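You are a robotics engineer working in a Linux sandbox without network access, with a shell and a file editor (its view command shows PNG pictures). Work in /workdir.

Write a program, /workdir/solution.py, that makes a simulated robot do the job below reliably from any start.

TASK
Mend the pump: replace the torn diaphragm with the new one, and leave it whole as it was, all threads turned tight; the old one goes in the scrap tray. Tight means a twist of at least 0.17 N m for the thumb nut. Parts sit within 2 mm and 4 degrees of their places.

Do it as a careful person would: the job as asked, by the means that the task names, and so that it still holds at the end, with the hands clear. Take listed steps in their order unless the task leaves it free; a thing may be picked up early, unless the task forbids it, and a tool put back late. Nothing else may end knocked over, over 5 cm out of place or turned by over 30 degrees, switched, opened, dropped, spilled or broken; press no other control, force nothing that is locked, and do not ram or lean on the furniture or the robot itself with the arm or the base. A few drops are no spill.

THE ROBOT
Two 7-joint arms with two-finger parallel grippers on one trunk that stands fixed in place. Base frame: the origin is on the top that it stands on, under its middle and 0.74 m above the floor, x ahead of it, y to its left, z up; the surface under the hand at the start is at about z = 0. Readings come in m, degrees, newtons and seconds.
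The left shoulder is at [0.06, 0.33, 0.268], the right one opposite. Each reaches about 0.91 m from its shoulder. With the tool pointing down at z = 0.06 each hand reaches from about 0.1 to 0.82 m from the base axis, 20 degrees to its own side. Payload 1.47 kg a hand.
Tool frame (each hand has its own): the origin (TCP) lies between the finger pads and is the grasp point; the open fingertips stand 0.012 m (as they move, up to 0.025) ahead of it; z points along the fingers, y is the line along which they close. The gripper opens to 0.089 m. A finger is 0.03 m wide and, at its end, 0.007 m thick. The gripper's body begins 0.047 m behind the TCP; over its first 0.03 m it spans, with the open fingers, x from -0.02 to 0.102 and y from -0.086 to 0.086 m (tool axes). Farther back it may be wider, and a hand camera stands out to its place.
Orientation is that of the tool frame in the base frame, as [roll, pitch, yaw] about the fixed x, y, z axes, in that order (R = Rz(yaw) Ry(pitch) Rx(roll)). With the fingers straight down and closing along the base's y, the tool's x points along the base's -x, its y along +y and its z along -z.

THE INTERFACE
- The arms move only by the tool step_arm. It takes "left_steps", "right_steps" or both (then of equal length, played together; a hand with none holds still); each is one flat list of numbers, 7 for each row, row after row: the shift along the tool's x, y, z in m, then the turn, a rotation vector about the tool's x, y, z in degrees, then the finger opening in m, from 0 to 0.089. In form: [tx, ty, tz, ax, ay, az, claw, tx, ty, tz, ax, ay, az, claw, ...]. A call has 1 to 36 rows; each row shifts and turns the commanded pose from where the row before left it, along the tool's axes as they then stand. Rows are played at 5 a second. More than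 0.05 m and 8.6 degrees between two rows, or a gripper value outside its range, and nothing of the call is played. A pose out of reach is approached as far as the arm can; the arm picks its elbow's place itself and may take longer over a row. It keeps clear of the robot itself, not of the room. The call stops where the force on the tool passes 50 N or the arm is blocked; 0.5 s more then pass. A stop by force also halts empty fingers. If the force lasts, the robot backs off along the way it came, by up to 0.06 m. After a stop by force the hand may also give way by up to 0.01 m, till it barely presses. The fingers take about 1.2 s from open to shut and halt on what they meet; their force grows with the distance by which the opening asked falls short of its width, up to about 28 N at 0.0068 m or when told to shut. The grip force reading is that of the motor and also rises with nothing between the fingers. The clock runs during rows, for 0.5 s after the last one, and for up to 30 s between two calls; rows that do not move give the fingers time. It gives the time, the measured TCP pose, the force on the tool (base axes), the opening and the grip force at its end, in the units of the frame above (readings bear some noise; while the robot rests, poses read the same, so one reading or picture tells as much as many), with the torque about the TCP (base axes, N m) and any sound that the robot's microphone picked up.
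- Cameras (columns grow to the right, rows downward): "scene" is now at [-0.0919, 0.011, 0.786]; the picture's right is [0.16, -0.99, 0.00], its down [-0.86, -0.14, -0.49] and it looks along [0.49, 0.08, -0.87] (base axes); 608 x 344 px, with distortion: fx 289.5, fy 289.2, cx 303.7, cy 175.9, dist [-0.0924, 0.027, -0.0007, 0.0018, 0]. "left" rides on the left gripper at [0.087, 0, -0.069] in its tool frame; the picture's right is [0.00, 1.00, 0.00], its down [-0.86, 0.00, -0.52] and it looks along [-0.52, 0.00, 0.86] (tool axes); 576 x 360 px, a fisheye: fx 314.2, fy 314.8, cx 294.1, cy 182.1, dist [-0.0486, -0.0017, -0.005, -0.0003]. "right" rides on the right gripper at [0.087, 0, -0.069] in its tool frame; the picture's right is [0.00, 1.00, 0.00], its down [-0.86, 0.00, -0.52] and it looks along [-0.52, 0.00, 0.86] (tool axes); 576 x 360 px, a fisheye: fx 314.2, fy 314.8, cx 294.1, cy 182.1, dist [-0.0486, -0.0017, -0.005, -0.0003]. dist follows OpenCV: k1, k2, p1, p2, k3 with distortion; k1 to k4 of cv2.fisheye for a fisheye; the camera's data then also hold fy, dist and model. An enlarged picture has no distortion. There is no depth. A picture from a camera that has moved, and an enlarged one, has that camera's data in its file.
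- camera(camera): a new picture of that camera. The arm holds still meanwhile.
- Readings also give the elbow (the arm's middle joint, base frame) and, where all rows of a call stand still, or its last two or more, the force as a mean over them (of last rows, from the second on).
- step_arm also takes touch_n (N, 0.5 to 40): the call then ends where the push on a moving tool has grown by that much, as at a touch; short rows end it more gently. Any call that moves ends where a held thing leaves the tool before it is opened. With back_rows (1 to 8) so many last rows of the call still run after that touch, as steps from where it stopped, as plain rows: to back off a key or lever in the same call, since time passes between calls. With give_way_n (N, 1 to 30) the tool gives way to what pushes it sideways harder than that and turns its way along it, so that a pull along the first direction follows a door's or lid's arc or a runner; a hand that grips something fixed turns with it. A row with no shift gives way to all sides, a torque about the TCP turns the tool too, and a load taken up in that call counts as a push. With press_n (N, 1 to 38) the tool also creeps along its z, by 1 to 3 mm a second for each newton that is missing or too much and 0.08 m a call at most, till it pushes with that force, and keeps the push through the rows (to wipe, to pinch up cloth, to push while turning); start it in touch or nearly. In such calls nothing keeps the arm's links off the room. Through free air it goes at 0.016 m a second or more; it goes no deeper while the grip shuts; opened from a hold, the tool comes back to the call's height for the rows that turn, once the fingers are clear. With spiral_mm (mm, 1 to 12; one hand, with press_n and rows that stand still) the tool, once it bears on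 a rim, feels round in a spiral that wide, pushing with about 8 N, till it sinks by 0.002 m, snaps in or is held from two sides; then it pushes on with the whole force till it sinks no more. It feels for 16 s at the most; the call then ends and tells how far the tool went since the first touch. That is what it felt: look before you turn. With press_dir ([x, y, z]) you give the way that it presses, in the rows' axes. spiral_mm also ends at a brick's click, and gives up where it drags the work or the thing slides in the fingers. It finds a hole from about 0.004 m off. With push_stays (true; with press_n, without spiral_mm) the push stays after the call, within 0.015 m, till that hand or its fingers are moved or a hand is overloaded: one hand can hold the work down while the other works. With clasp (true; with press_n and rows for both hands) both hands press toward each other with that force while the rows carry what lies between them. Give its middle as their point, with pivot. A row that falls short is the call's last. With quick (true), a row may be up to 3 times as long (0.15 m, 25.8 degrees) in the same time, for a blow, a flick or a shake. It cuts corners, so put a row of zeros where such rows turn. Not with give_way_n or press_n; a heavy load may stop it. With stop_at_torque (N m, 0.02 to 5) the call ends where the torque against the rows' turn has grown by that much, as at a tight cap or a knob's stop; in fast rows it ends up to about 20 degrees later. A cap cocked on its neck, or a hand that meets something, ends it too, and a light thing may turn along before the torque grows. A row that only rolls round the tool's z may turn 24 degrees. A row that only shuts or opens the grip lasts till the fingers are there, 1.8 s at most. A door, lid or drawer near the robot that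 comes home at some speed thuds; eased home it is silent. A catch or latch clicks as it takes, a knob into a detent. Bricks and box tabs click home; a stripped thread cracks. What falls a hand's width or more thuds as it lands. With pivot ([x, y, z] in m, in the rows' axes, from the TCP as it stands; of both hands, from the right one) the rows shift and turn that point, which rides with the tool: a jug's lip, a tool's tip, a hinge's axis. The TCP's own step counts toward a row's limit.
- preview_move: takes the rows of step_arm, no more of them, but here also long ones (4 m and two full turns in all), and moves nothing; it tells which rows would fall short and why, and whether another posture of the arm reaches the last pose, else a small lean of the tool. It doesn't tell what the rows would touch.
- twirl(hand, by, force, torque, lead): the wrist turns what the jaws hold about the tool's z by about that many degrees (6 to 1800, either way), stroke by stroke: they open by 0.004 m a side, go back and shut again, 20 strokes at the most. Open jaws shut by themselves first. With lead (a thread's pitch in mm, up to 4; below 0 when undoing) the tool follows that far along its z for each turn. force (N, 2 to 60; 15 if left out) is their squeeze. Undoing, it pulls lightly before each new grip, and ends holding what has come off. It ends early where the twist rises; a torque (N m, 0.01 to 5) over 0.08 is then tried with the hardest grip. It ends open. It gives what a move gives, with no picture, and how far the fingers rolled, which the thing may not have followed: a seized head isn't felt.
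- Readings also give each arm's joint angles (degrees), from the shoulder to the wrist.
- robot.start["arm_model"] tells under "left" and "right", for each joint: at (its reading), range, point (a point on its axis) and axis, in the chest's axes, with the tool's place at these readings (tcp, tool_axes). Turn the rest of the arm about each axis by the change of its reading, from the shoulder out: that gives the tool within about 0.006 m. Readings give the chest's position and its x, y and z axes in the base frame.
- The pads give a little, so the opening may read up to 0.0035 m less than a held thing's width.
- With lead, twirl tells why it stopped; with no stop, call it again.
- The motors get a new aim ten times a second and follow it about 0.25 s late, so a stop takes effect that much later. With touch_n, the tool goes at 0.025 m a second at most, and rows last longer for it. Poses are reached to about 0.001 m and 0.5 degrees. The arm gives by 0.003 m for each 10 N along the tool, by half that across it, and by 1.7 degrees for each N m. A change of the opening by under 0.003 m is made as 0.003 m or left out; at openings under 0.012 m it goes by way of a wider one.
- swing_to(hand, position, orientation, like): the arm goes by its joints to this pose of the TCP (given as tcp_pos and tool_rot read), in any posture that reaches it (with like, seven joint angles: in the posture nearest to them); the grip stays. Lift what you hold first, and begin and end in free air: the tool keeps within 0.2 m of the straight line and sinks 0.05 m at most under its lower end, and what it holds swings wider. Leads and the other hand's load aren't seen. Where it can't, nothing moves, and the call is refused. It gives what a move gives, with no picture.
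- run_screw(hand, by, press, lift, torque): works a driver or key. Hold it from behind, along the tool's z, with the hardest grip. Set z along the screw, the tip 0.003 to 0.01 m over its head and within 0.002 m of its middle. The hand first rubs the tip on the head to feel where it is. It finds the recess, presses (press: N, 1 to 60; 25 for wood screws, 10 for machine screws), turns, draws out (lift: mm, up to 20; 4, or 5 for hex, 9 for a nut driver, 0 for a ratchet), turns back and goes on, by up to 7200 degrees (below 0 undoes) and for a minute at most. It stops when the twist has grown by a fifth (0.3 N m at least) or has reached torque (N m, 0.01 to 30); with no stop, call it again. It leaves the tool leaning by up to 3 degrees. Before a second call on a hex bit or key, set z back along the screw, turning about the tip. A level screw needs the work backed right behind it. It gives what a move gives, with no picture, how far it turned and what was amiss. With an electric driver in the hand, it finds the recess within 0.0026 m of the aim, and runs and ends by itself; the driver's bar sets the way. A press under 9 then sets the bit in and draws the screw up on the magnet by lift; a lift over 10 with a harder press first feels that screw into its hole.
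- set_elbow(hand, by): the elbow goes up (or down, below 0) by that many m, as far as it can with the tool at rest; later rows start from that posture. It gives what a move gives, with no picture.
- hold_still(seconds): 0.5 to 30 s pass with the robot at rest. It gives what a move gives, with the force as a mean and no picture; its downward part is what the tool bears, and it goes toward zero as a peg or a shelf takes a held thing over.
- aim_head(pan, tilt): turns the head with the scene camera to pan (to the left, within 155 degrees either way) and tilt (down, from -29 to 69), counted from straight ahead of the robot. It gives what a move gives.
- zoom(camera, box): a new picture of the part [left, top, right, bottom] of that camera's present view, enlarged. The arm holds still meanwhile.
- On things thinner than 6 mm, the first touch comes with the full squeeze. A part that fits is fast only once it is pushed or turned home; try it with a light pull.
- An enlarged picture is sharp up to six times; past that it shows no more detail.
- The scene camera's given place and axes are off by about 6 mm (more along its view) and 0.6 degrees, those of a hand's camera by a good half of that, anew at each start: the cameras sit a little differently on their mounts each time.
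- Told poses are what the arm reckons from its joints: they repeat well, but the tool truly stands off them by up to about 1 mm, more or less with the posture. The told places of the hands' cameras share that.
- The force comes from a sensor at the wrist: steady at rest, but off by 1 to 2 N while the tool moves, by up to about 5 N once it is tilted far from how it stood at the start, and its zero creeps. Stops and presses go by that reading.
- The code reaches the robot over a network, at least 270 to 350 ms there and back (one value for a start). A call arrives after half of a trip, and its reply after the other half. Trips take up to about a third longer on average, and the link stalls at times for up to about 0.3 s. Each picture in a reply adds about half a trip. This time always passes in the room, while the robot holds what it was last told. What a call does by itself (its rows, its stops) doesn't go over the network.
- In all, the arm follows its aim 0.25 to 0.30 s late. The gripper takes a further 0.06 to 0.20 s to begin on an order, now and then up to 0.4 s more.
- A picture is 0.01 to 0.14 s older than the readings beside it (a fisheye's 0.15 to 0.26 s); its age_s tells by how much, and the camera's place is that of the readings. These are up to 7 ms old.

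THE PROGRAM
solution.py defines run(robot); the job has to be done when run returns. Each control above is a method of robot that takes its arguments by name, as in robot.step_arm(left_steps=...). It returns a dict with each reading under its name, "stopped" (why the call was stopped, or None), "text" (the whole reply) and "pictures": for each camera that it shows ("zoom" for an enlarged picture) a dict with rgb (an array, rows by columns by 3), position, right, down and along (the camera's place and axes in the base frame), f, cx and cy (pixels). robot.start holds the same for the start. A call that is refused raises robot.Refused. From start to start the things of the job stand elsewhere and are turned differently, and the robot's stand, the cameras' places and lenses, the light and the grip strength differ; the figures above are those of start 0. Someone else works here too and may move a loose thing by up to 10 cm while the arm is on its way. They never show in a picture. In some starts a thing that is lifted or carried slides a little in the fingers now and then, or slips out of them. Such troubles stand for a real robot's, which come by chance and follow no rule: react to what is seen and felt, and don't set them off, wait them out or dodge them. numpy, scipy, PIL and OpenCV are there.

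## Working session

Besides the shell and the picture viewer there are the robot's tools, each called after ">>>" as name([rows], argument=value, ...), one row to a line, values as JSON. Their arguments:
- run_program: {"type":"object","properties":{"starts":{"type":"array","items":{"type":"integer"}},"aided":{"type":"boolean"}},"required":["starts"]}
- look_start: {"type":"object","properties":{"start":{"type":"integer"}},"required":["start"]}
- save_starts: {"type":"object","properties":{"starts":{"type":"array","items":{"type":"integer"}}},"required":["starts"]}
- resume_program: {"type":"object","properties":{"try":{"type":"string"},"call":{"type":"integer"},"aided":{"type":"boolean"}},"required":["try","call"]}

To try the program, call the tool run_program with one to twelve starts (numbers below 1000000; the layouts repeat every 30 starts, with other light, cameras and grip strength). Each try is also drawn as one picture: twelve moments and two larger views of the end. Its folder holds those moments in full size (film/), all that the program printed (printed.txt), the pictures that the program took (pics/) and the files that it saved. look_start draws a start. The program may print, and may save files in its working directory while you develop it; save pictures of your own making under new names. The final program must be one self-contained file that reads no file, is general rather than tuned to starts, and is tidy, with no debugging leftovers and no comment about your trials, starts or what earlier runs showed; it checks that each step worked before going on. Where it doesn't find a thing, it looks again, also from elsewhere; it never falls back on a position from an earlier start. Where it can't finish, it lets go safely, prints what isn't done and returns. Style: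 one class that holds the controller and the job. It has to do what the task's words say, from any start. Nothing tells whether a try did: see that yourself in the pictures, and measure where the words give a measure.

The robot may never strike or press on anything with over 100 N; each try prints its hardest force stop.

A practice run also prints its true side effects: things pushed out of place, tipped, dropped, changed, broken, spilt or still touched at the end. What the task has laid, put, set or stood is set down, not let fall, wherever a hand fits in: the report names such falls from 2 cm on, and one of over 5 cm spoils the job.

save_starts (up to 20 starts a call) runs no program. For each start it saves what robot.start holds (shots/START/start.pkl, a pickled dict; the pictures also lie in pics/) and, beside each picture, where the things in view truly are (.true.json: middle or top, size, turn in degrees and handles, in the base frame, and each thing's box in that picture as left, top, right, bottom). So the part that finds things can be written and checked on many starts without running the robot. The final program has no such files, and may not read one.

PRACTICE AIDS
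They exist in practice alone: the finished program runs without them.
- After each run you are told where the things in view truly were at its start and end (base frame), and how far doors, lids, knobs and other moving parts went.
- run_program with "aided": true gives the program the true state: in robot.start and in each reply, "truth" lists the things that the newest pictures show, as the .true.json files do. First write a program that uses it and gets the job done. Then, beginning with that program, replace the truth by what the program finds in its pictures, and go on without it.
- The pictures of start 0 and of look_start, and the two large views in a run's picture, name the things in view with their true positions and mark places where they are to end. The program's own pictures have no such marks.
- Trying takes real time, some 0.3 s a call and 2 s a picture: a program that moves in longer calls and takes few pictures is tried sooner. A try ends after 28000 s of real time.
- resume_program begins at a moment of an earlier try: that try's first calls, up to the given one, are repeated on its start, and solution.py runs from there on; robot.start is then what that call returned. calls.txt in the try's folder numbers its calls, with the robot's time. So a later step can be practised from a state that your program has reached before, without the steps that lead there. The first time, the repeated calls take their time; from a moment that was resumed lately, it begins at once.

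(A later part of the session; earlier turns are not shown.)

>>> run_program(starts=[302,303,304,305,306,307,308,309,310,311,312,313])

```text
start 302: the program ran to its end; ended at 801 s after 390 calls; force stops 0; side effects: none; picture: runs/051_start302/film.png
truly, at the start (base frame, m): new diaphragm middle [0.187, 0.179, 0.007], turned -161.0 degrees; valve plate middle [0.248, 0.07, 0.06], turned -90.0 degrees; pump head middle [0.248, 0.07, 0.079], turned -90.0 degrees; thumb nut middle [0.248, 0.099, 0.095], turned -90.0 degrees; thumb nut middle [0.248, 0.041, 0.095], turned -90.0 degrees; scrap tray top [0.238, -0.05, 0.004], turned 22.0 degrees; pump leaflet middle [0.522, 0.091, 0.133], turned -87.0 degrees; knurled nut middle [0.268, 0.372, 0.014], turned -90.0 degrees; small fan middle [0.368, 0.445, 0.008], turned -90.0 degrees; knurled nut middle [0.208, 0.372, 0.014], turned -90.0 degrees; heat sink middle [0.238, 0.443, 0.019], turned -90.0 degrees; scrap tray middle [0.238, -0.05, 0.011], turned 22.0 degrees; processor middle [0.418, 0.569, 0.021], turned -90.0 degrees
truly, at the end (base frame, m): new diaphragm middle [0.248, 0.07, 0.053], turned 169.0 degrees; valve plate middle [0.248, 0.07, 0.06], turned -90.0 degrees; pump head middle [0.248, 0.07, 0.079], turned -90.0 degrees; thumb nut middle [0.248, 0.099, 0.095], turned 86.0 degrees; thumb nut middle [0.248, 0.041, 0.095], turned 112.0 degrees; torn diaphragm middle [0.237, -0.053, 0.011], turned 120.0 degrees; scrap tray top [0.238, -0.05, 0.004], turned 22.0 degrees; knurled nut middle [0.268, 0.372, 0.014], turned -90.0 degrees; small fan middle [0.368, 0.445, 0.008], turned -90.0 degrees; heat sink middle [0.238, 0.443, 0.019], turned -90.0 degrees; knurled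 nut middle [0.208, 0.372, 0.014], turned -90.0 degrees; processor middle [0.418, 0.569, 0.021], turned -90.0 degrees; graphics card middle [0.412, 0.673, 0.04], turned -90.0 degrees; mainboard test stand middle [0.258, 0.64, 0.021], turned -90.0 degrees; mainboard leaflet middle [0.571, 0.64, 0.133], turned -90.0 degrees
The first thumb nut bears a twist of 0.34 N m.
The second thumb nut bears a twist of 0.33 N m.
The pump is mended.

start 303: the program ran to its end; ended at 1005 s after 478 calls; force stops 0; side effects: none; picture: runs/051_start303/film.png
truly, at the start (base frame, m): new diaphragm middle [0.333, 0.149, 0.007], turned -132.0 degrees; valve plate middle [0.248, 0.02, 0.06], turned -90.0 degrees; pump head middle [0.248, 0.02, 0.079], turned -90.0 degrees; thumb nut middle [0.248, 0.049, 0.095], turned -90.0 degrees; thumb nut middle [0.248, -0.009, 0.095], turned -90.0 degrees; scrap tray top [0.318, -0.125, 0.004], turned -90.0 degrees; pump leaflet middle [0.497, 0.128, 0.133], turned -91.0 degrees; scrap tray middle [0.318, -0.125, 0.011], turned -90.0 degrees; knurled nut middle [0.268, 0.322, 0.014], turned -90.0 degrees; knurled nut middle [0.208, 0.322, 0.014], turned -90.0 degrees; small fan middle [0.368, 0.395, 0.008], turned -90.0 degrees; heat sink middle [0.238, 0.393, 0.019], turned -90.0 degrees
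truly, at the end (base frame, m): new diaphragm middle [0.248, 0.019, 0.053], turned -85.0 degrees; valve plate middle [0.247, 0.021, 0.06], turned -90.0 degrees; pump head middle [0.249, 0.021, 0.079], turned -89.0 degrees; thumb nut middle [0.248, 0.049, 0.095], turned 133.0 degrees; thumb nut middle [0.248, -0.009, 0.095], turned 95.0 degrees; torn diaphragm middle [0.315, -0.127, 0.011], turned -165.0 degrees; scrap tray top [0.318, -0.125, 0.004], turned -90.0 degrees; small fan middle [0.368, 0.395, 0.008], turned -90.0 degrees; heat sink middle [0.238, 0.393, 0.019], turned -90.0 degrees; knurled nut middle [0.268, 0.322, 0.014], turned -90.0 degrees; processor middle [0.418, 0.519, 0.021], turned -90.0 degrees; knurled nut middle [0.208, 0.322, 0.014], turned -90.0 degrees; graphics card middle [0.412, 0.623, 0.04], turned -90.0 degrees; mainboard test stand middle [0.258, 0.59, 0.021], turned -90.0 degrees; mainboard leaflet middle [0.571, 0.59, 0.133], turned -90.0 degrees; pump leaflet middle [0.497, 0.128, 0.133], turned -91.0 degrees
The new diaphragm has slid in the fingers.
The first thumb nut bears a twist of 0.37 N m.
The second thumb nut bears a twist of 0.36 N m.
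The pump is mended.

start 304: the program ran to its end; ended at 766 s after 382 calls; force stops 0; side effects: none; picture: runs/051_start304/film.png
truly, at the start (base frame, m): new diaphragm middle [0.234, 0.255, 0.007], turned 70.0 degrees; valve plate middle [0.298, 0.07, 0.06], turned -90.0 degrees; pump head middle [0.298, 0.07, 0.079], turned -90.0 degrees; thumb nut middle [0.298, 0.099, 0.095], turned -90.0 degrees; thumb nut middle [0.298, 0.041, 0.095], turned -90.0 degrees; scrap tray top [0.261, -0.049, 0.004], turned 75.0 degrees; scrap tray middle [0.261, -0.049, 0.011], turned 75.0 degrees; knurled nut middle [0.318, 0.372, 0.014], turned -90.0 degrees; pump leaflet middle [0.584, 0.143, 0.133], turned -91.0 degrees; knurled nut middle [0.258, 0.372, 0.014], turned -90.0 degrees; heat sink middle [0.288, 0.443, 0.019], turned -90.0 degrees; small fan middle [0.418, 0.445, 0.008], turned -90.0 degrees
truly, at the end (base frame, m): new diaphragm middle [0.298, 0.07, 0.053], turned 70.0 degrees; valve plate middle [0.298, 0.071, 0.06], turned -90.0 degrees; pump head middle [0.298, 0.07, 0.079], turned -90.0 degrees; thumb nut middle [0.298, 0.099, 0.095], turned 100.0 degrees; thumb nut middle [0.298, 0.041, 0.095], turned 124.0 degrees; torn diaphragm middle [0.26, -0.049, 0.011], turned 0.0 degrees; scrap tray top [0.261, -0.049, 0.004], turned 75.0 degrees; knurled nut middle [0.318, 0.372, 0.014], turned -90.0 degrees; heat sink middle [0.288, 0.443, 0.019], turned -90.0 degrees; knurled nut middle [0.258, 0.372, 0.014], turned -90.0 degrees; small fan middle [0.418, 0.445, 0.008], turned -90.0 degrees; processor middle [0.468, 0.569, 0.021], turned -90.0 degrees; mainboard test stand middle [0.308, 0.64, 0.021], turned -90.0 degrees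; graphics card middle [0.462, 0.673, 0.04], turned -90.0 degrees; mainboard leaflet middle [0.621, 0.64, 0.133], turned -90.0 degrees
The first thumb nut bears a twist of 0.33 N m.
The second thumb nut bears a twist of 0.36 N m.
The pump is mended.

start 305: the program ran to its end; ended at 946 s after 458 calls; force stops 0; side effects: none; picture: runs/051_start305/film.png
truly, at the start (base frame, m): new diaphragm middle [0.042, 0.137, 0.007], turned -87.0 degrees; valve plate middle [0.248, -0.03, 0.06], turned -90.0 degrees; pump head middle [0.248, -0.03, 0.079], turned -90.0 degrees; thumb nut middle [0.248, -0.001, 0.095], turned -90.0 degrees; thumb nut middle [0.248, -0.059, 0.095], turned -90.0 degrees; scrap tray top [0.225, -0.142, 0.004], turned 168.0 degrees; pump leaflet middle [0.525, -0.079, 0.133], turned -80.0 degrees; knurled nut middle [0.268, 0.272, 0.014], turned -90.0 degrees; small fan middle [0.368, 0.345, 0.008], turned -90.0 degrees; scrap tray middle [0.225, -0.142, 0.011], turned 168.0 degrees; knurled nut middle [0.208, 0.272, 0.014], turned -90.0 degrees; heat sink middle [0.238, 0.343, 0.019], turned -90.0 degrees; processor middle [0.418, 0.469, 0.021], turned -90.0 degrees
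truly, at the end (base frame, m): valve plate middle [0.248, -0.029, 0.06], turned -90.0 degrees; pump head middle [0.248, -0.029, 0.079], turned -90.0 degrees; thumb nut middle [0.248, -0.001, 0.095], turned 48.0 degrees; thumb nut middle [0.248, -0.059, 0.095], turned 138.0 degrees; torn diaphragm middle [0.225, -0.141, 0.011], turned -90.0 degrees; scrap tray top [0.225, -0.142, 0.004], turned 168.0 degrees; processor middle [0.418, 0.469, 0.021], turned -90.0 degrees; small fan middle [0.368, 0.345, 0.008], turned -90.0 degrees; graphics card middle [0.412, 0.573, 0.04], turned -90.0 degrees; heat sink middle [0.238, 0.343, 0.019], turned -90.0 degrees; knurled nut middle [0.268, 0.272, 0.014], turned -90.0 degrees; mainboard test stand middle [0.258, 0.54, 0.021], turned -90.0 degrees; mainboard leaflet middle [0.571, 0.54, 0.133], turned -90.0 degrees; knurled nut middle [0.208, 0.272, 0.014], turned -90.0 degrees
The new diaphragm has left the fingers.
The new diaphragm has left the fingers.
The first thumb nut bears a twist of 0.32 N m.
The second thumb nut bears a twist of 0.37 N m.
The pump is mended.

start 306: the program ran to its end; ended at 873 s after 414 calls; force stops 0; side effects: none; picture: runs/051_start306/film.png
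truly, at the start (base frame, m): new diaphragm middle [0.185, -0.118, 0.007], turned 110.0 degrees; valve plate middle [0.248, -0.03, 0.06], turned -90.0 degrees; pump head middle [0.248, -0.03, 0.079], turned -90.0 degrees; thumb nut middle [0.248, -0.001, 0.095], turned -90.0 degrees; thumb nut middle [0.248, -0.059, 0.095], turned -90.0 degrees; scrap tray top [0.318, -0.175, 0.004], turned -90.0 degrees; pump leaflet middle [0.531, 0.038, 0.133], turned -80.0 degrees; scrap tray middle [0.318, -0.175, 0.011], turned -90.0 degrees; knurled nut middle [0.268, 0.272, 0.014], turned -90.0 degrees
truly, at the end (base frame, m): new diaphragm middle [0.248, -0.029, 0.053], turned -85.0 degrees; valve plate middle [0.249, -0.029, 0.06], turned -90.0 degrees; pump head middle [0.248, -0.031, 0.079], turned -89.0 degrees; thumb nut middle [0.248, -0.001, 0.095], turned 120.0 degrees; thumb nut middle [0.248, -0.059, 0.095], turned 133.0 degrees; torn diaphragm middle [0.316, -0.176, 0.011], turned 0.0 degrees; scrap tray top [0.318, -0.175, 0.004], turned -90.0 degrees; processor middle [0.418, 0.469, 0.021], turned -90.0 degrees; small fan middle [0.368, 0.345, 0.008], turned -90.0 degrees; graphics card middle [0.412, 0.573, 0.04], turned -90.0 degrees; heat sink middle [0.238, 0.343, 0.019], turned -90.0 degrees; knurled nut middle [0.268, 0.272, 0.014], turned -90.0 degrees; mainboard test stand middle [0.258, 0.54, 0.021], turned -90.0 degrees; mainboard leaflet middle [0.571, 0.54, 0.133], turned -90.0 degrees; knurled nut middle [0.208, 0.272, 0.014], turned -90.0 degrees; scrap tray middle [0.318, -0.175, 0.011], turned -90.0 degrees
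The first thumb nut bears a twist of 0.35 N m.
The second thumb nut bears a twist of 0.35 N m.
The pump is mended.

start 307: the program ran to its end; ended at 864 s after 432 calls; force stops 0; side effects: none; picture: runs/051_start307/film.png
truly, at the start (base frame, m): new diaphragm middle [0.179, 0.132, 0.007], turned 12.0 degrees; valve plate middle [0.298, 0.02, 0.06], turned -90.0 degrees; pump head middle [0.298, 0.02, 0.079], turned -90.0 degrees; thumb nut middle [0.298, 0.049, 0.095], turned -90.0 degrees; thumb nut middle [0.298, -0.009, 0.095], turned -90.0 degrees; scrap tray top [0.368, -0.125, 0.004], turned -90.0 degrees; scrap tray middle [0.368, -0.125, 0.011], turned -90.0 degrees; pump leaflet middle [0.572, -0.005, 0.133], turned -103.0 degrees; knurled nut middle [0.318, 0.322, 0.014], turned -90.0 degrees; knurled nut middle [0.258, 0.322, 0.014], turned -90.0 degrees; heat sink middle [0.288, 0.393, 0.019], turned -90.0 degrees; small fan middle [0.418, 0.395, 0.008], turned -90.0 degrees
truly, at the end (base frame, m): new diaphragm middle [0.299, 0.02, 0.053], turned 26.0 degrees; valve plate middle [0.298, 0.02, 0.06], turned -90.0 degrees; pump head middle [0.298, 0.021, 0.079], turned -91.0 degrees; thumb nut middle [0.298, 0.049, 0.095], turned 131.0 degrees; thumb nut middle [0.298, -0.009, 0.095], turned 147.0 degrees; torn diaphragm middle [0.364, -0.127, 0.011], turned -165.0 degrees; scrap tray top [0.368, -0.125, 0.004], turned -90.0 degrees; heat sink middle [0.288, 0.393, 0.019], turned -90.0 degrees; knurled nut middle [0.318, 0.322, 0.014], turned -90.0 degrees; knurled nut middle [0.258, 0.322, 0.014], turned -90.0 degrees; small fan middle [0.418, 0.395, 0.008], turned -90.0 degrees; processor middle [0.468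, 0.519, 0.021], turned -90.0 degrees; mainboard test stand middle [0.308, 0.59, 0.021], turned -90.0 degrees; graphics card middle [0.462, 0.623, 0.04], turned -90.0 degrees; mainboard leaflet middle [0.621, 0.59, 0.133], turned -90.0 degrees
The new diaphragm has slid in the fingers.
The first thumb nut bears a twist of 0.33 N m.
The second thumb nut bears a twist of 0.37 N m.
The pump is mended.

start 308: the program ran to its end; ended at 838 s after 411 calls; force stops 0; side effects: none; picture: runs/051_start308/film.png
truly, at the start (base frame, m): new diaphragm middle [0.311, 0.158, 0.007], turned -119.0 degrees; valve plate middle [0.248, 0.02, 0.06], turned -90.0 degrees; pump head middle [0.248, 0.02, 0.079], turned -90.0 degrees; thumb nut middle [0.248, 0.049, 0.095], turned -90.0 degrees; thumb nut middle [0.248, -0.009, 0.095], turned -90.0 degrees; scrap tray top [0.318, -0.125, 0.004], turned -90.0 degrees; pump leaflet middle [0.514, 0.022, 0.133], turned -100.0 degrees; scrap tray middle [0.318, -0.125, 0.011], turned -90.0 degrees; knurled nut middle [0.268, 0.322, 0.014], turned -90.0 degrees; knurled nut middle [0.208, 0.322, 0.014], turned -90.0 degrees; small fan middle [0.368, 0.395, 0.008], turned -90.0 degrees; heat sink middle [0.238, 0.393, 0.019], turned -90.0 degrees
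truly, at the end (base frame, m): new diaphragm middle [0.248, 0.02, 0.053], turned -117.0 degrees; valve plate middle [0.248, 0.02, 0.06], turned -90.0 degrees; pump head middle [0.247, 0.02, 0.079], turned -90.0 degrees; thumb nut middle [0.248, 0.049, 0.095], turned 127.0 degrees; thumb nut middle [0.248, -0.009, 0.095], turned 130.0 degrees; torn diaphragm middle [0.315, -0.127, 0.011], turned 0.0 degrees; scrap tray top [0.318, -0.125, 0.004], turned -90.0 degrees; small fan middle [0.368, 0.395, 0.008], turned -90.0 degrees; heat sink middle [0.238, 0.393, 0.019], turned -90.0 degrees; knurled nut middle [0.268, 0.322, 0.014], turned -90.0 degrees; processor middle [0.418, 0.519, 0.021], turned -90.0 degrees; knurled nut middle [0.208, 0.322, 0.014], turned -90.0 degrees; graphics card middle [0.412, 0.623, 0.04], turned -90.0 degrees; mainboard test stand middle [0.258, 0.59, 0.021], turned -90.0 degrees; mainboard leaflet middle [0.571, 0.59, 0.133], turned -90.0 degrees
The valve plate has left the fingers.
The first thumb nut bears a twist of 0.36 N m.
The second thumb nut bears a twist of 0.33 N m.
The pump is mended.

start 309: the program ran to its end; ended at 789 s after 389 calls; force stops 0; side effects: none; picture: runs/051_start309/film.png
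truly, at the start (base frame, m): new diaphragm middle [0.157, -0.184, 0.007], turned -77.0 degrees; valve plate middle [0.298, -0.13, 0.06], turned -90.0 degrees; pump head middle [0.298, -0.13, 0.079], turned -90.0 degrees; thumb nut middle [0.298, -0.101, 0.095], turned -90.0 degrees; thumb nut middle [0.298, -0.159, 0.095], turned -90.0 degrees; scrap tray top [0.368, -0.275, 0.004], turned -90.0 degrees; scrap tray middle [0.368, -0.275, 0.011], turned -90.0 degrees; pump leaflet middle [0.567, -0.21, 0.133], turned -93.0 degrees; knurled nut middle [0.318, 0.172, 0.014], turned -90.0 degrees; knurled nut middle [0.258, 0.172, 0.014], turned -90.0 degrees
truly, at the end (base frame, m): new diaphragm middle [0.298, -0.13, 0.053], turned 163.0 degrees; valve plate middle [0.298, -0.131, 0.06], turned -90.0 degrees; pump head middle [0.298, -0.13, 0.079], turned -90.0 degrees; thumb nut middle [0.298, -0.101, 0.095], turned 126.0 degrees; thumb nut middle [0.298, -0.159, 0.095], turned 103.0 degrees; torn diaphragm middle [0.367, -0.275, 0.011], turned -180.0 degrees; scrap tray top [0.368, -0.275, 0.004], turned -90.0 degrees; graphics card middle [0.462, 0.473, 0.04], turned -90.0 degrees; mainboard test stand middle [0.308, 0.44, 0.021], turned -90.0 degrees; processor middle [0.468, 0.369, 0.021], turned -90.0 degrees; scrap tray middle [0.368, -0.275, 0.011], turned -90.0 degrees; heat sink middle [0.288, 0.243, 0.019], turned -90.0 degrees; mainboard leaflet middle [0.622, 0.44, 0.133], turned -90.0 degrees; small fan middle [0.418, 0.245, 0.008], turned -90.0 degrees; pump leaflet middle [0.567, -0.21, 0.133], turned -93.0 degrees; knurled nut middle [0.318, 0.172, 0.014], turned -90.0 degrees
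The first thumb nut bears a twist of 0.37 N m.
The second thumb nut bears a twist of 0.33 N m.
The pump is mended.

start 310: the program ran to its end; ended at 740 s after 376 calls; force stops 0; side effects: none; picture: runs/051_start310/film.png
truly, at the start (base frame, m): new diaphragm middle [0.293, 0.128, 0.007], turned -47.0 degrees; valve plate middle [0.298, -0.08, 0.06], turned -90.0 degrees; pump head middle [0.298, -0.08, 0.079], turned -90.0 degrees; thumb nut middle [0.298, -0.051, 0.095], turned -90.0 degrees; thumb nut middle [0.298, -0.109, 0.095], turned -90.0 degrees; scrap tray top [0.368, -0.225, 0.004], turned -90.0 degrees; pump leaflet middle [0.598, -0.009, 0.133], turned -92.0 degrees; knurled nut middle [0.318, 0.222, 0.014], turned -90.0 degrees; scrap tray middle [0.368, -0.225, 0.011], turned -90.0 degrees; knurled nut middle [0.258, 0.222, 0.014], turned -90.0 degrees; heat sink middle [0.288, 0.293, 0.019], turned -90.0 degrees; small fan middle [0.418, 0.295, 0.008], turned -90.0 degrees
truly, at the end (base frame, m): new diaphragm middle [0.298, -0.08, 0.053], turned -47.0 degrees; valve plate middle [0.297, -0.08, 0.06], turned -89.0 degrees; pump head middle [0.298, -0.08, 0.079], turned -90.0 degrees; thumb nut middle [0.298, -0.051, 0.095], turned 118.0 degrees; thumb nut middle [0.298, -0.109, 0.095], turned 128.0 degrees; torn diaphragm middle [0.367, -0.222, 0.011], turned -30.0 degrees; scrap tray top [0.368, -0.225, 0.004], turned -90.0 degrees; mainboard test stand middle [0.308, 0.49, 0.021], turned -90.0 degrees; graphics card middle [0.462, 0.523, 0.04], turned -90.0 degrees; processor middle [0.468, 0.419, 0.021], turned -90.0 degrees; heat sink middle [0.288, 0.293, 0.019], turned -90.0 degrees; small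 fan middle [0.418, 0.295, 0.008], turned -90.0 degrees; knurled nut middle [0.318, 0.222, 0.014], turned -90.0 degrees; knurled nut middle [0.258, 0.222, 0.014], turned -90.0 degrees; mainboard leaflet middle [0.622, 0.49, 0.133], turned -90.0 degrees; scrap tray middle [0.368, -0.225, 0.011], turned -90.0 degrees
The first thumb nut bears a twist of 0.37 N m.
The second thumb nut bears a twist of 0.37 N m.
The pump is mended.

start 311: the program ran to its end; ended at 772 s after 384 calls; force stops 0; side effects: none; picture: runs/051_start311/film.png
truly, at the start (base frame, m): new diaphragm middle [0.218, 0.161, 0.007], turned 177.0 degrees; valve plate middle [0.248, -0.03, 0.06], turned -90.0 degrees; pump head middle [0.248, -0.03, 0.079], turned -90.0 degrees; thumb nut middle [0.248, -0.001, 0.095], turned -90.0 degrees; thumb nut middle [0.248, -0.059, 0.095], turned -90.0 degrees; scrap tray top [0.318, -0.175, 0.004], turned -90.0 degrees; pump leaflet middle [0.563, -0.125, 0.133], turned -91.0 degrees; scrap tray middle [0.318, -0.175, 0.011], turned -90.0 degrees; knurled nut middle [0.268, 0.272, 0.014], turned -90.0 degrees; small fan middle [0.368, 0.345, 0.008], turned -90.0 degrees; knurled nut middle [0.208, 0.272, 0.014], turned -90.0 degrees; heat sink middle [0.238, 0.343, 0.019], turned -90.0 degrees; processor middle [0.418, 0.469, 0.021], turned -90.0 degrees; mainboard leaflet middle [0.571, 0.54, 0.133], turned -90.0 degrees
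truly, at the end (base frame, m): new diaphragm middle [0.248, -0.03, 0.053], turned 177.0 degrees; valve plate middle [0.247, -0.03, 0.06], turned -90.0 degrees; pump head middle [0.248, -0.03, 0.079], turned -90.0 degrees; thumb nut middle [0.248, -0.001, 0.095], turned 119.0 degrees; thumb nut middle [0.248, -0.059, 0.095], turned 119.0 degrees; torn diaphragm middle [0.317, -0.177, 0.011], turned 0.0 degrees; scrap tray top [0.318, -0.175, 0.004], turned -90.0 degrees; processor middle [0.418, 0.469, 0.021], turned -90.0 degrees; graphics card middle [0.412, 0.573, 0.04], turned -90.0 degrees; small fan middle [0.368, 0.345, 0.008], turned -90.0 degrees; heat sink middle [0.238, 0.343, 0.019], turned -90.0 degrees; mainboard test stand middle [0.258, 0.54, 0.021], turned -90.0 degrees; knurled nut middle [0.268, 0.272, 0.014], turned -90.0 degrees; mainboard leaflet middle [0.571, 0.54, 0.133], turned -90.0 degrees; knurled nut middle [0.208, 0.272, 0.014], turned -90.0 degrees; scrap tray middle [0.318, -0.175, 0.011], turned -90.0 degrees
The first thumb nut bears a twist of 0.38 N m.
The second thumb nut bears a twist of 0.41 N m.
The pump is mended.

start 312: the program ran to its end; ended at 799 s after 386 calls; force stops 0; side effects: none; picture: runs/051_start312/film.png
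truly, at the start (base frame, m): new diaphragm middle [0.147, -0.024, 0.007], turned 39.0 degrees; valve plate middle [0.248, -0.08, 0.06], turned -90.0 degrees; pump head middle [0.248, -0.08, 0.079], turned -90.0 degrees; thumb nut middle [0.248, -0.051, 0.095], turned -90.0 degrees; thumb nut middle [0.248, -0.109, 0.095], turned -90.0 degrees; scrap tray top [0.318, -0.225, 0.004], turned -90.0 degrees; pump leaflet middle [0.549, -0.138, 0.133], turned -90.0 degrees; knurled nut middle [0.268, 0.222, 0.014], turned -90.0 degrees; knurled nut middle [0.208, 0.222, 0.014], turned -90.0 degrees; small fan middle [0.368, 0.295, 0.008], turned -90.0 degrees; scrap tray middle [0.318, -0.225, 0.011], turned -90.0 degrees; heat sink middle [0.238, 0.293, 0.019], turned -90.0 degrees
truly, at the end (base frame, m): new diaphragm middle [0.248, -0.081, 0.053], turned 142.0 degrees; valve plate middle [0.248, -0.08, 0.06], turned -90.0 degrees; pump head middle [0.249, -0.079, 0.079], turned -90.0 degrees; thumb nut middle [0.248, -0.051, 0.095], turned 123.0 degrees; thumb nut middle [0.248, -0.109, 0.095], turned 160.0 degrees; torn diaphragm middle [0.316, -0.224, 0.011], turned 0.0 degrees; scrap tray top [0.318, -0.225, 0.004], turned -90.0 degrees; graphics card middle [0.412, 0.523, 0.04], turned -90.0 degrees; processor middle [0.418, 0.419, 0.021], turned -90.0 degrees; mainboard test stand middle [0.258, 0.49, 0.021], turned -90.0 degrees; mainboard leaflet middle [0.572, 0.49, 0.133], turned -90.0 degrees; small fan middle [0.368, 0.295, 0.008], turned -90.0 degrees; heat sink middle [0.238, 0.293, 0.019], turned -90.0 degrees; knurled nut middle [0.268, 0.222, 0.014], turned -90.0 degrees; scrap tray middle [0.318, -0.225, 0.011], turned -90.0 degrees; knurled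 nut middle [0.208, 0.222, 0.014], turned -90.0 degrees
The first thumb nut bears a twist of 0.32 N m.
The second thumb nut bears a twist of 0.33 N m.
The pump is mended.

start 313: the program ran to its end; ended at 837 s after 408 calls; force stops 0; side effects: none; picture: runs/051_start313/film.png
truly, at the start (base frame, m): new diaphragm middle [0.329, 0.095, 0.007], turned 42.0 degrees; valve plate middle [0.298, -0.03, 0.06], turned -90.0 degrees; pump head middle [0.298, -0.03, 0.079], turned -90.0 degrees; thumb nut middle [0.298, -0.001, 0.095], turned -90.0 degrees; thumb nut middle [0.298, -0.059, 0.095], turned -90.0 degrees; scrap tray top [0.368, -0.175, 0.004], turned -90.0 degrees; pump leaflet middle [0.555, 0.036, 0.133], turned -87.0 degrees; knurled nut middle [0.318, 0.272, 0.014], turned -90.0 degrees; knurled nut middle [0.258, 0.272, 0.014], turned -90.0 degrees; scrap tray middle [0.368, -0.175, 0.011], turned -90.0 degrees; heat sink middle [0.288, 0.343, 0.019], turned -90.0 degrees; small fan middle [0.418, 0.345, 0.008], turned -90.0 degrees
truly, at the end (base frame, m): new diaphragm middle [0.299, -0.03, 0.053], turned -34.0 degrees; valve plate middle [0.299, -0.03, 0.06], turned -90.0 degrees; pump head middle [0.299, -0.029, 0.079], turned -90.0 degrees; thumb nut middle [0.298, -0.001, 0.095], turned 116.0 degrees; thumb nut middle [0.298, -0.059, 0.095], turned 109.0 degrees; torn diaphragm middle [0.366, -0.174, 0.011], turned 180.0 degrees; scrap tray top [0.368, -0.175, 0.004], turned -90.0 degrees; heat sink middle [0.288, 0.343, 0.019], turned -90.0 degrees; processor middle [0.468, 0.469, 0.021], turned -90.0 degrees; small fan middle [0.418, 0.345, 0.008], turned -90.0 degrees; mainboard test stand middle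 [0.308, 0.54, 0.021], turned -90.0 degrees; knurled nut middle [0.318, 0.272, 0.014], turned -90.0 degrees; graphics card middle [0.462, 0.573, 0.04], turned -90.0 degrees; knurled nut middle [0.258, 0.272, 0.014], turned -90.0 degrees; mainboard leaflet middle [0.622, 0.54, 0.133], turned -90.0 degrees; scrap tray middle [0.368, -0.175, 0.011], turned -90.0 degrees
The first thumb nut bears a twist of 0.33 N m.
The second thumb nut bears a twist of 0.32 N m.
The pump is mended.
```

```bash
cd /workdir; cmp main.py solution.py && echo same; for s in 303 305 308; do echo $s; ls runs/051_start$s/pics | grep -v json | tr '\n' ' '; echo; done
python - <<'E'
from PIL import Image, ImageDraw
import glob
for s,n in ((305,30),(308,36),(303,36)):
    fs=sorted(glob.glob(f'runs/051_start{s}/pics/*_zoom.png'))[-n:]
    W=Image.new('RGB',(6*260,(len(fs)+5)//6*260))
    for i,f in enumerate(fs):
        im=Image.open(f).convert('RGB').resize((260,260)); ImageDraw.Draw(im).text((4,4),f.split('/')[-1][:3],fill=(255,0,255))
        W.paste(im,((i%6)*260,(i//6)*260))
    W.save(f'/tmp/m{s}.png')
E
```

```text
same
303
000_left.png 000_right.png 000_scene.png 005_scene.png 006_zoom.png 011_zoom.png 015_zoom.png 019_zoom.png 023_zoom.png 031_zoom.png 035_zoom.png 039_zoom.png 043_zoom.png 200_zoom.png 209_zoom.png 211_zoom.png 217_zoom.png 222_zoom.png 227_zoom.png 233_zoom.png 238_zoom.png 245_zoom.png 250_zoom.png 255_zoom.png 261_zoom.png 267_zoom.png 272_zoom.png 278_zoom.png 284_zoom.png 289_zoom.png 294_zoom.png 312_zoom.png 318_zoom.png 322_zoom.png 326_zoom.png 330_zoom.png 337_zoom.png 342_zoom.png 354_zoom.png 360_zoom.png 365_zoom.png 370_zoom.png 378_zoom.png 384_zoom.png 389_zoom.png 394_zoom.png 400_zoom.png 459_zoom.png 464_zoom.png 469_zoom.png 474_zoom.png 
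305
000_left.png 000_right.png 000_scene.png 005_scene.png 006_zoom.png 011_zoom.png 015_zoom.png 019_zoom.png 023_zoom.png 031_zoom.png 035_zoom.png 039_zoom.png 043_zoom.png 205_zoom.png 214_zoom.png 216_zoom.png 222_zoom.png 227_zoom.png 235_zoom.png 242_zoom.png 247_zoom.png 251_zoom.png 255_zoom.png 276_zoom.png 281_zoom.png 285_zoom.png 290_zoom.png 294_zoom.png 300_zoom.png 305_zoom.png 311_zoom.png 318_zoom.png 324_zoom.png 330_zoom.png 335_zoom.png 344_zoom.png 347_zoom.png 353_zoom.png 358_zoom.png 363_zoom.png 371_zoom.png 377_zoom.png 382_zoom.png 388_zoom.png 451_zoom.png 456_zoom.png 461_zoom.png 
308
000_left.png 000_right.png 000_scene.png 005_scene.png 006_zoom.png 011_zoom.png 015_zoom.png 019_zoom.png 023_zoom.png 031_zoom.png 035_zoom.png 039_zoom.png 043_zoom.png 187_zoom.png 191_zoom.png 195_zoom.png 200_zoom.png 228_zoom.png 236_zoom.png 239_zoom.png 244_zoom.png 249_zoom.png 254_zoom.png 260_zoom.png 265_zoom.png 272_zoom.png 277_zoom.png 282_zoom.png 291_zoom.png 294_zoom.png 300_zoom.png 306_zoom.png 311_zoom.png 316_zoom.png 322_zoom.png 328_zoom.png 333_zoom.png 338_zoom.png 396_zoom.png 401_zoom.png 407_zoom.png 
```

View /tmp/m305.png

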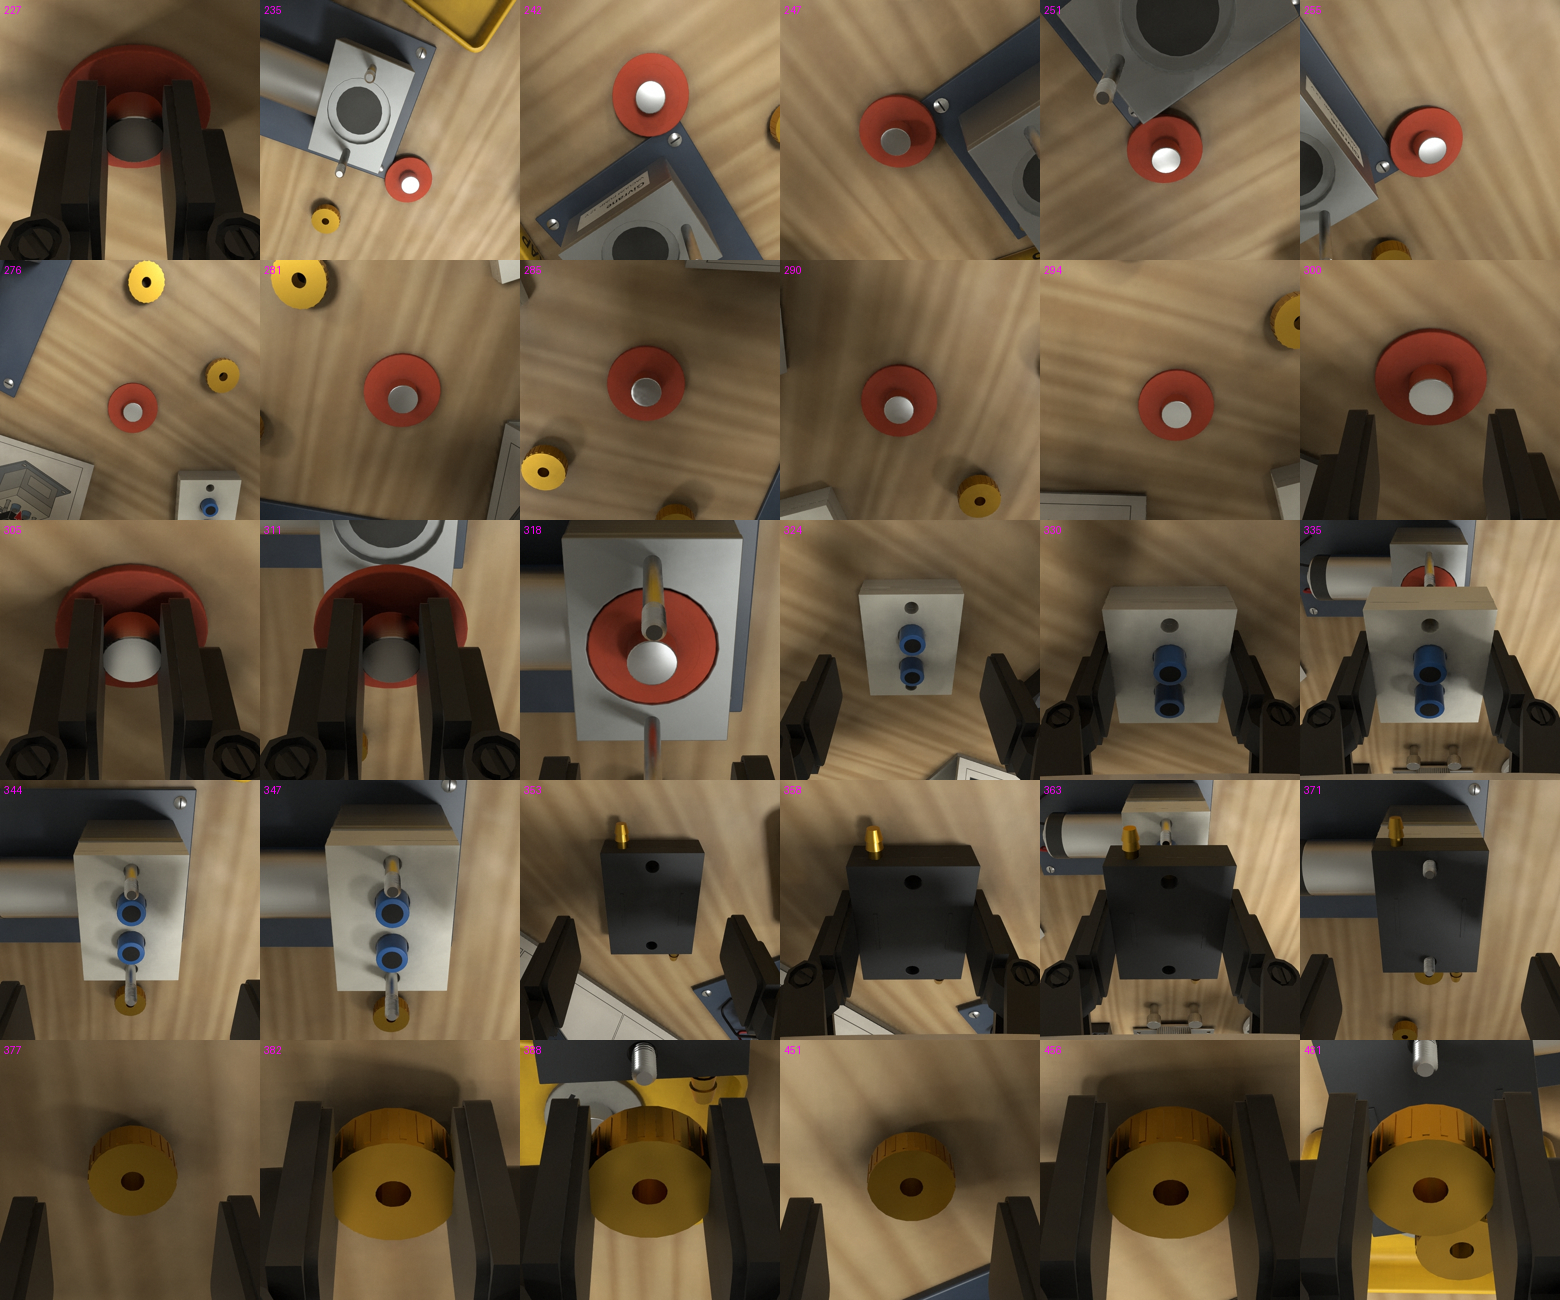

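View /tmp/m308.png

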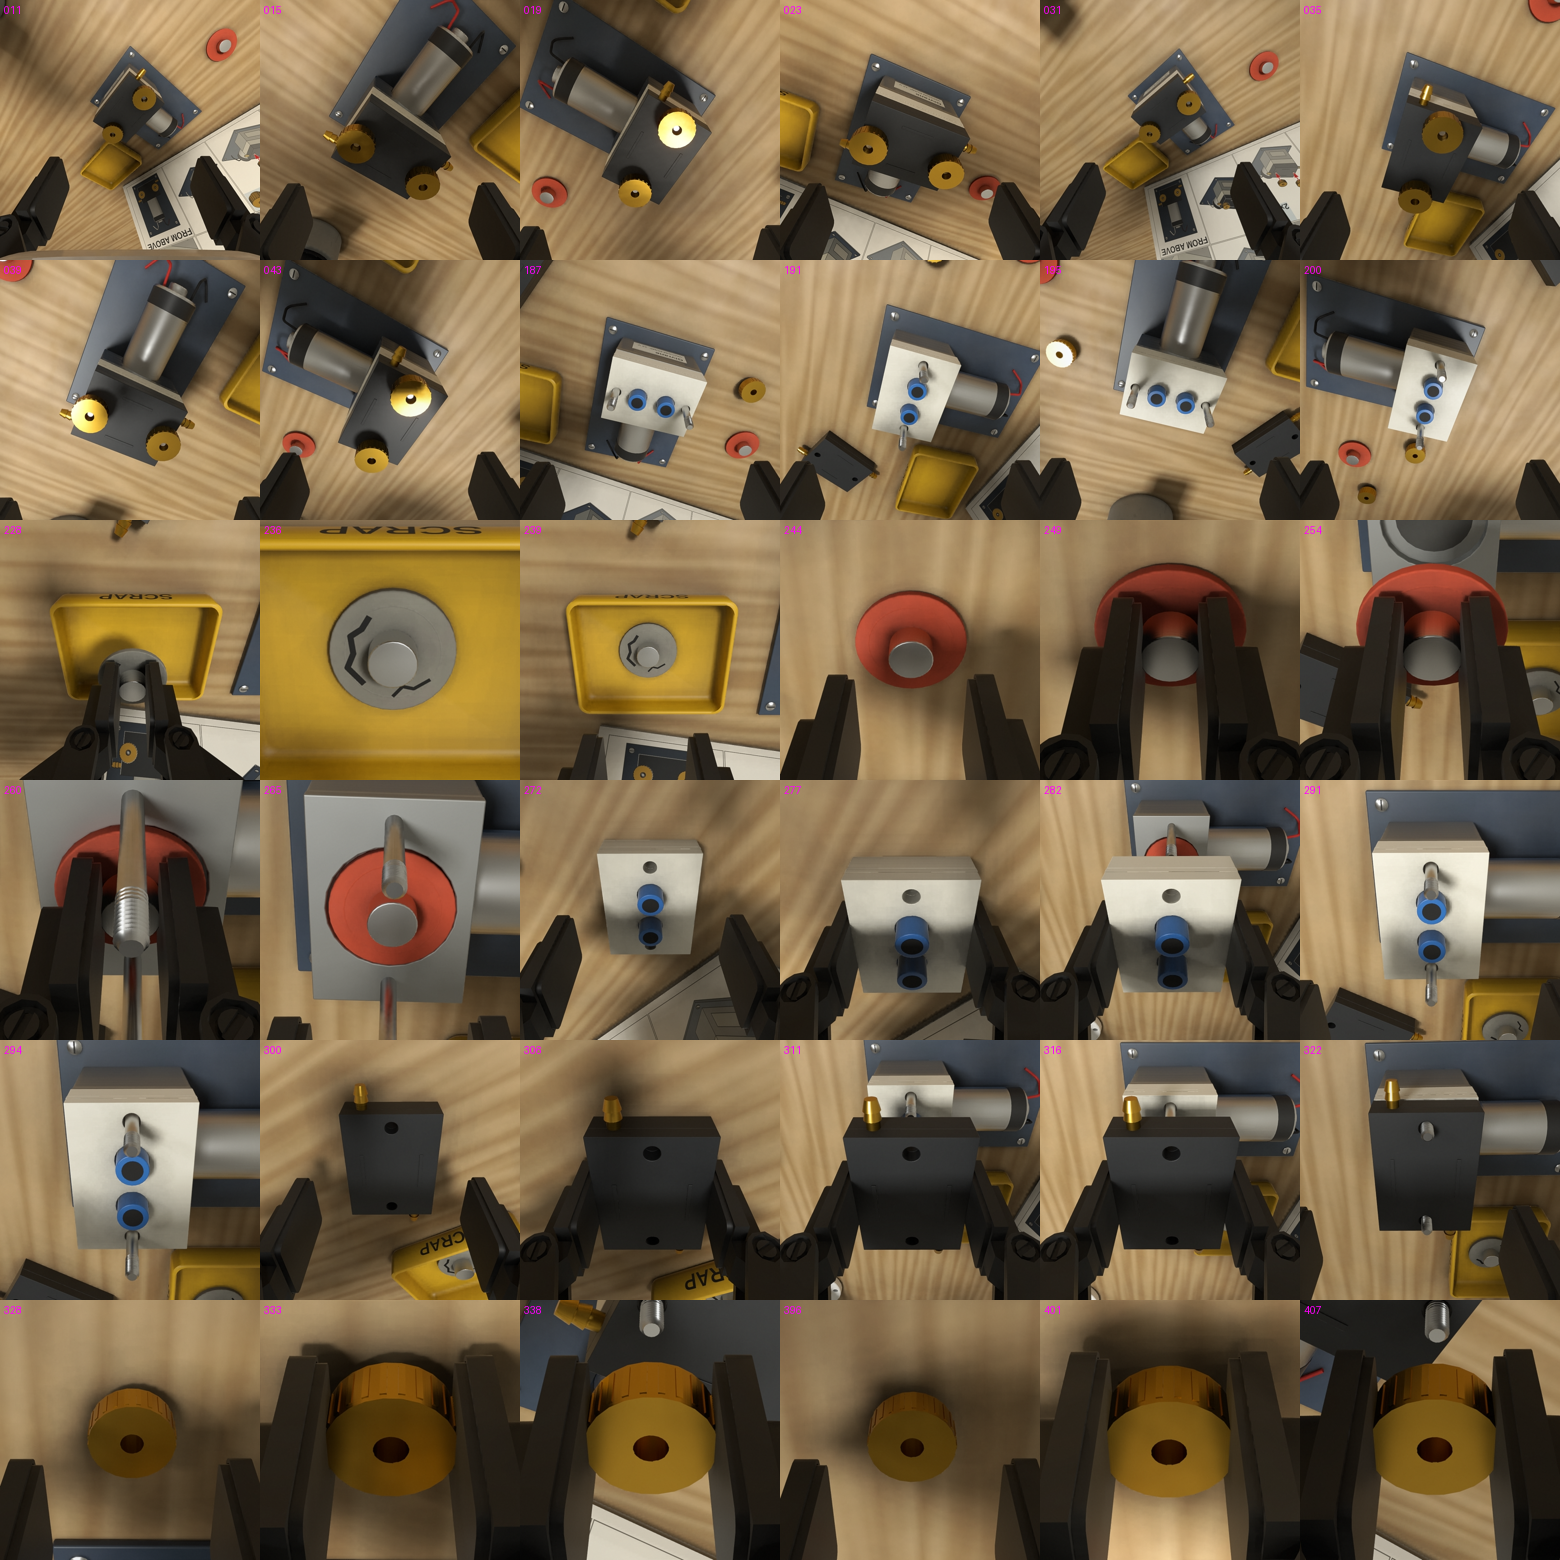

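View /tmp/m303.png

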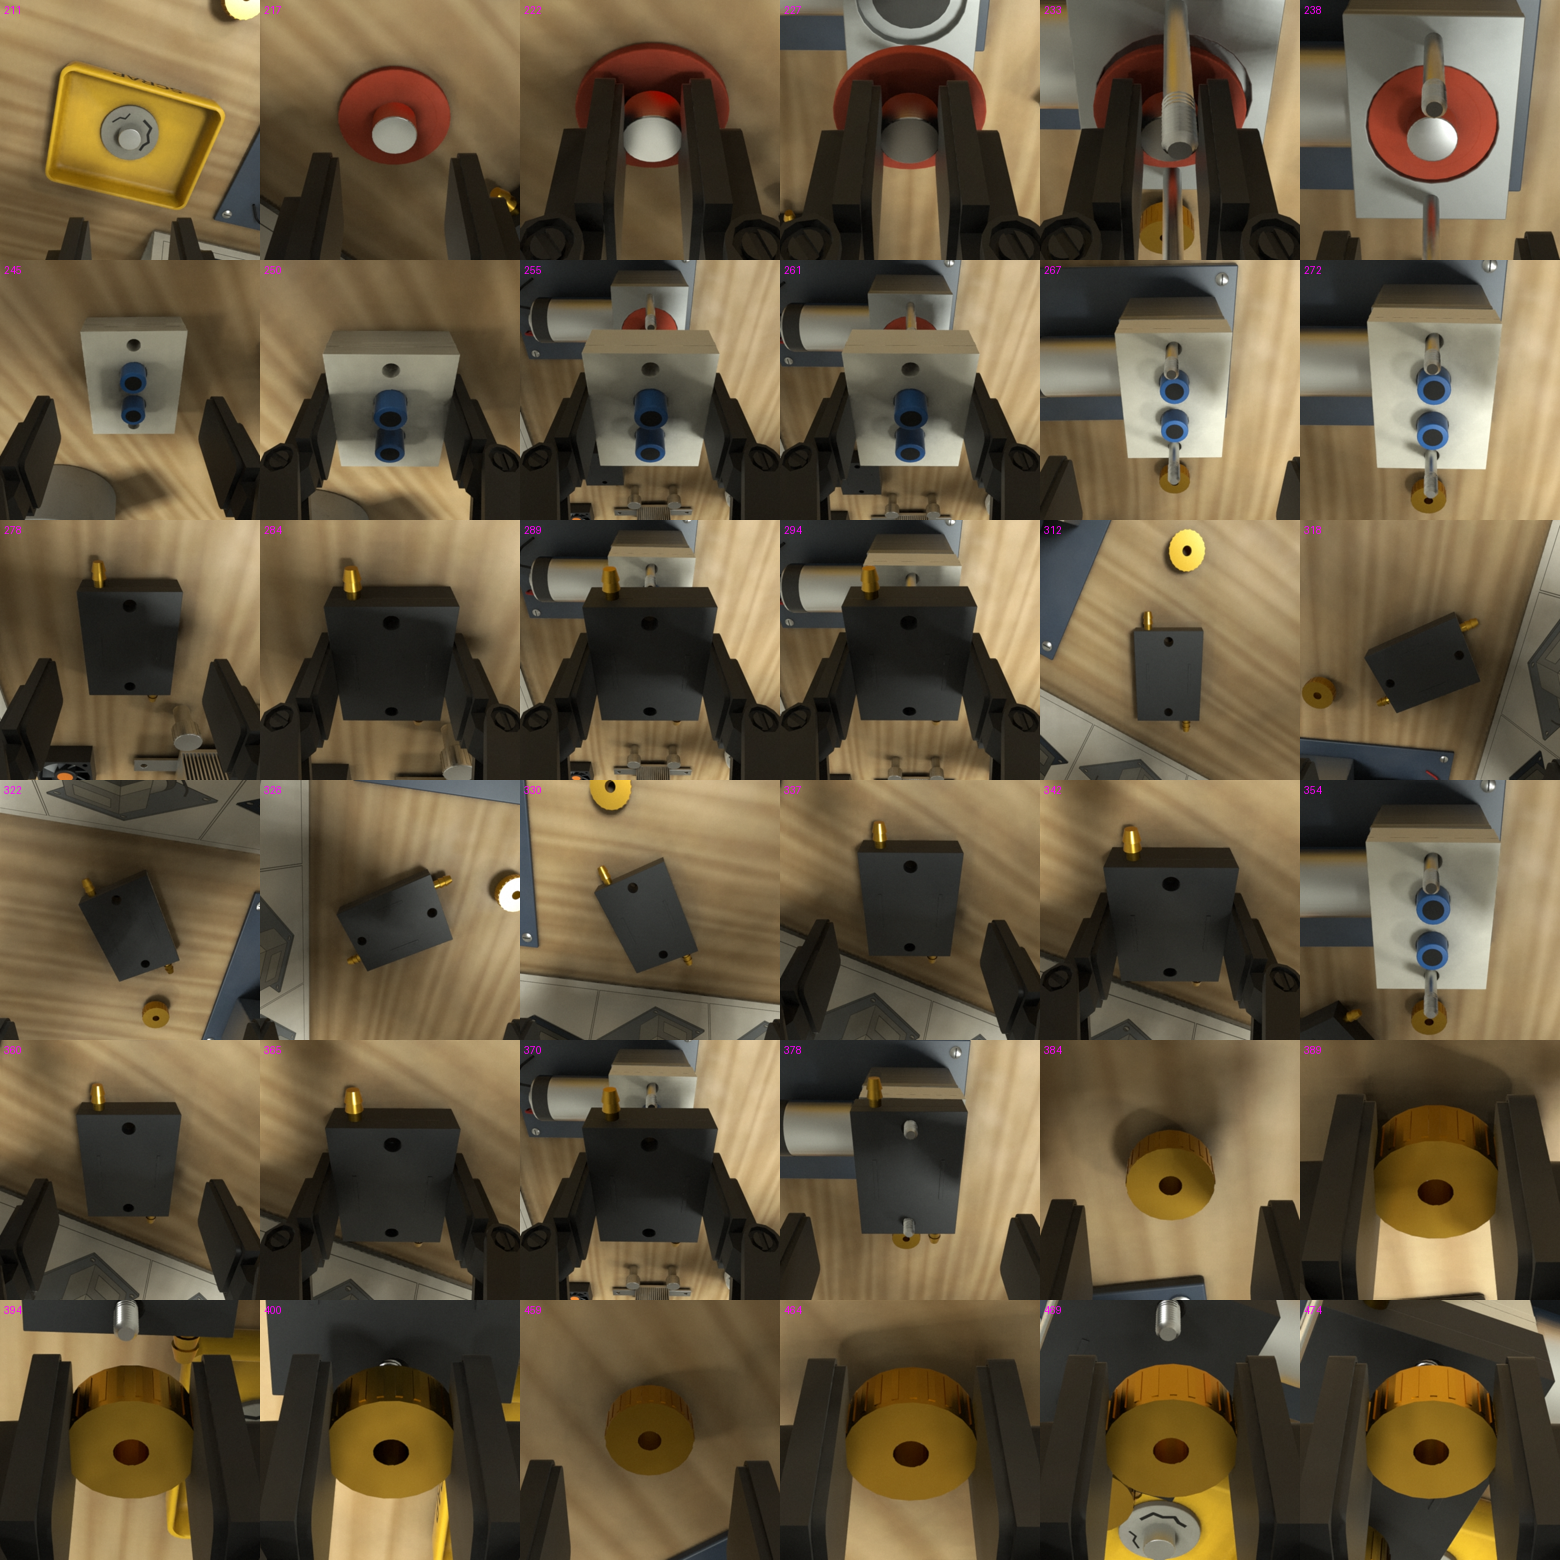

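```bash
cd /workdir && python - <<'E'
from PIL import Image, ImageDraw
import glob
W=None
for i,s in enumerate(range(302,314)):
    f=sorted(glob.glob(f'runs/051_start{s}/film/*.png'))[-1]
    im=Image.open(f).convert('RGB'); h=int(im.height*600/im.width); im=im.resize((600,h))
    if W is None: W=Image.new('RGB',(1800,4*h))
    ImageDraw.Draw(im).text((4,4),str(s),fill=(255,0,255))
    W.paste(im,((i%3)*600,(i//3)*h))
W.save('/tmp/ends.png')
E
cmp solution.py runs/051_start313/solution.py && echo "solution.py is the tested file"; grep -n "open(\|truth\|pickle" solution.py
```

```text
solution.py is the tested file
```

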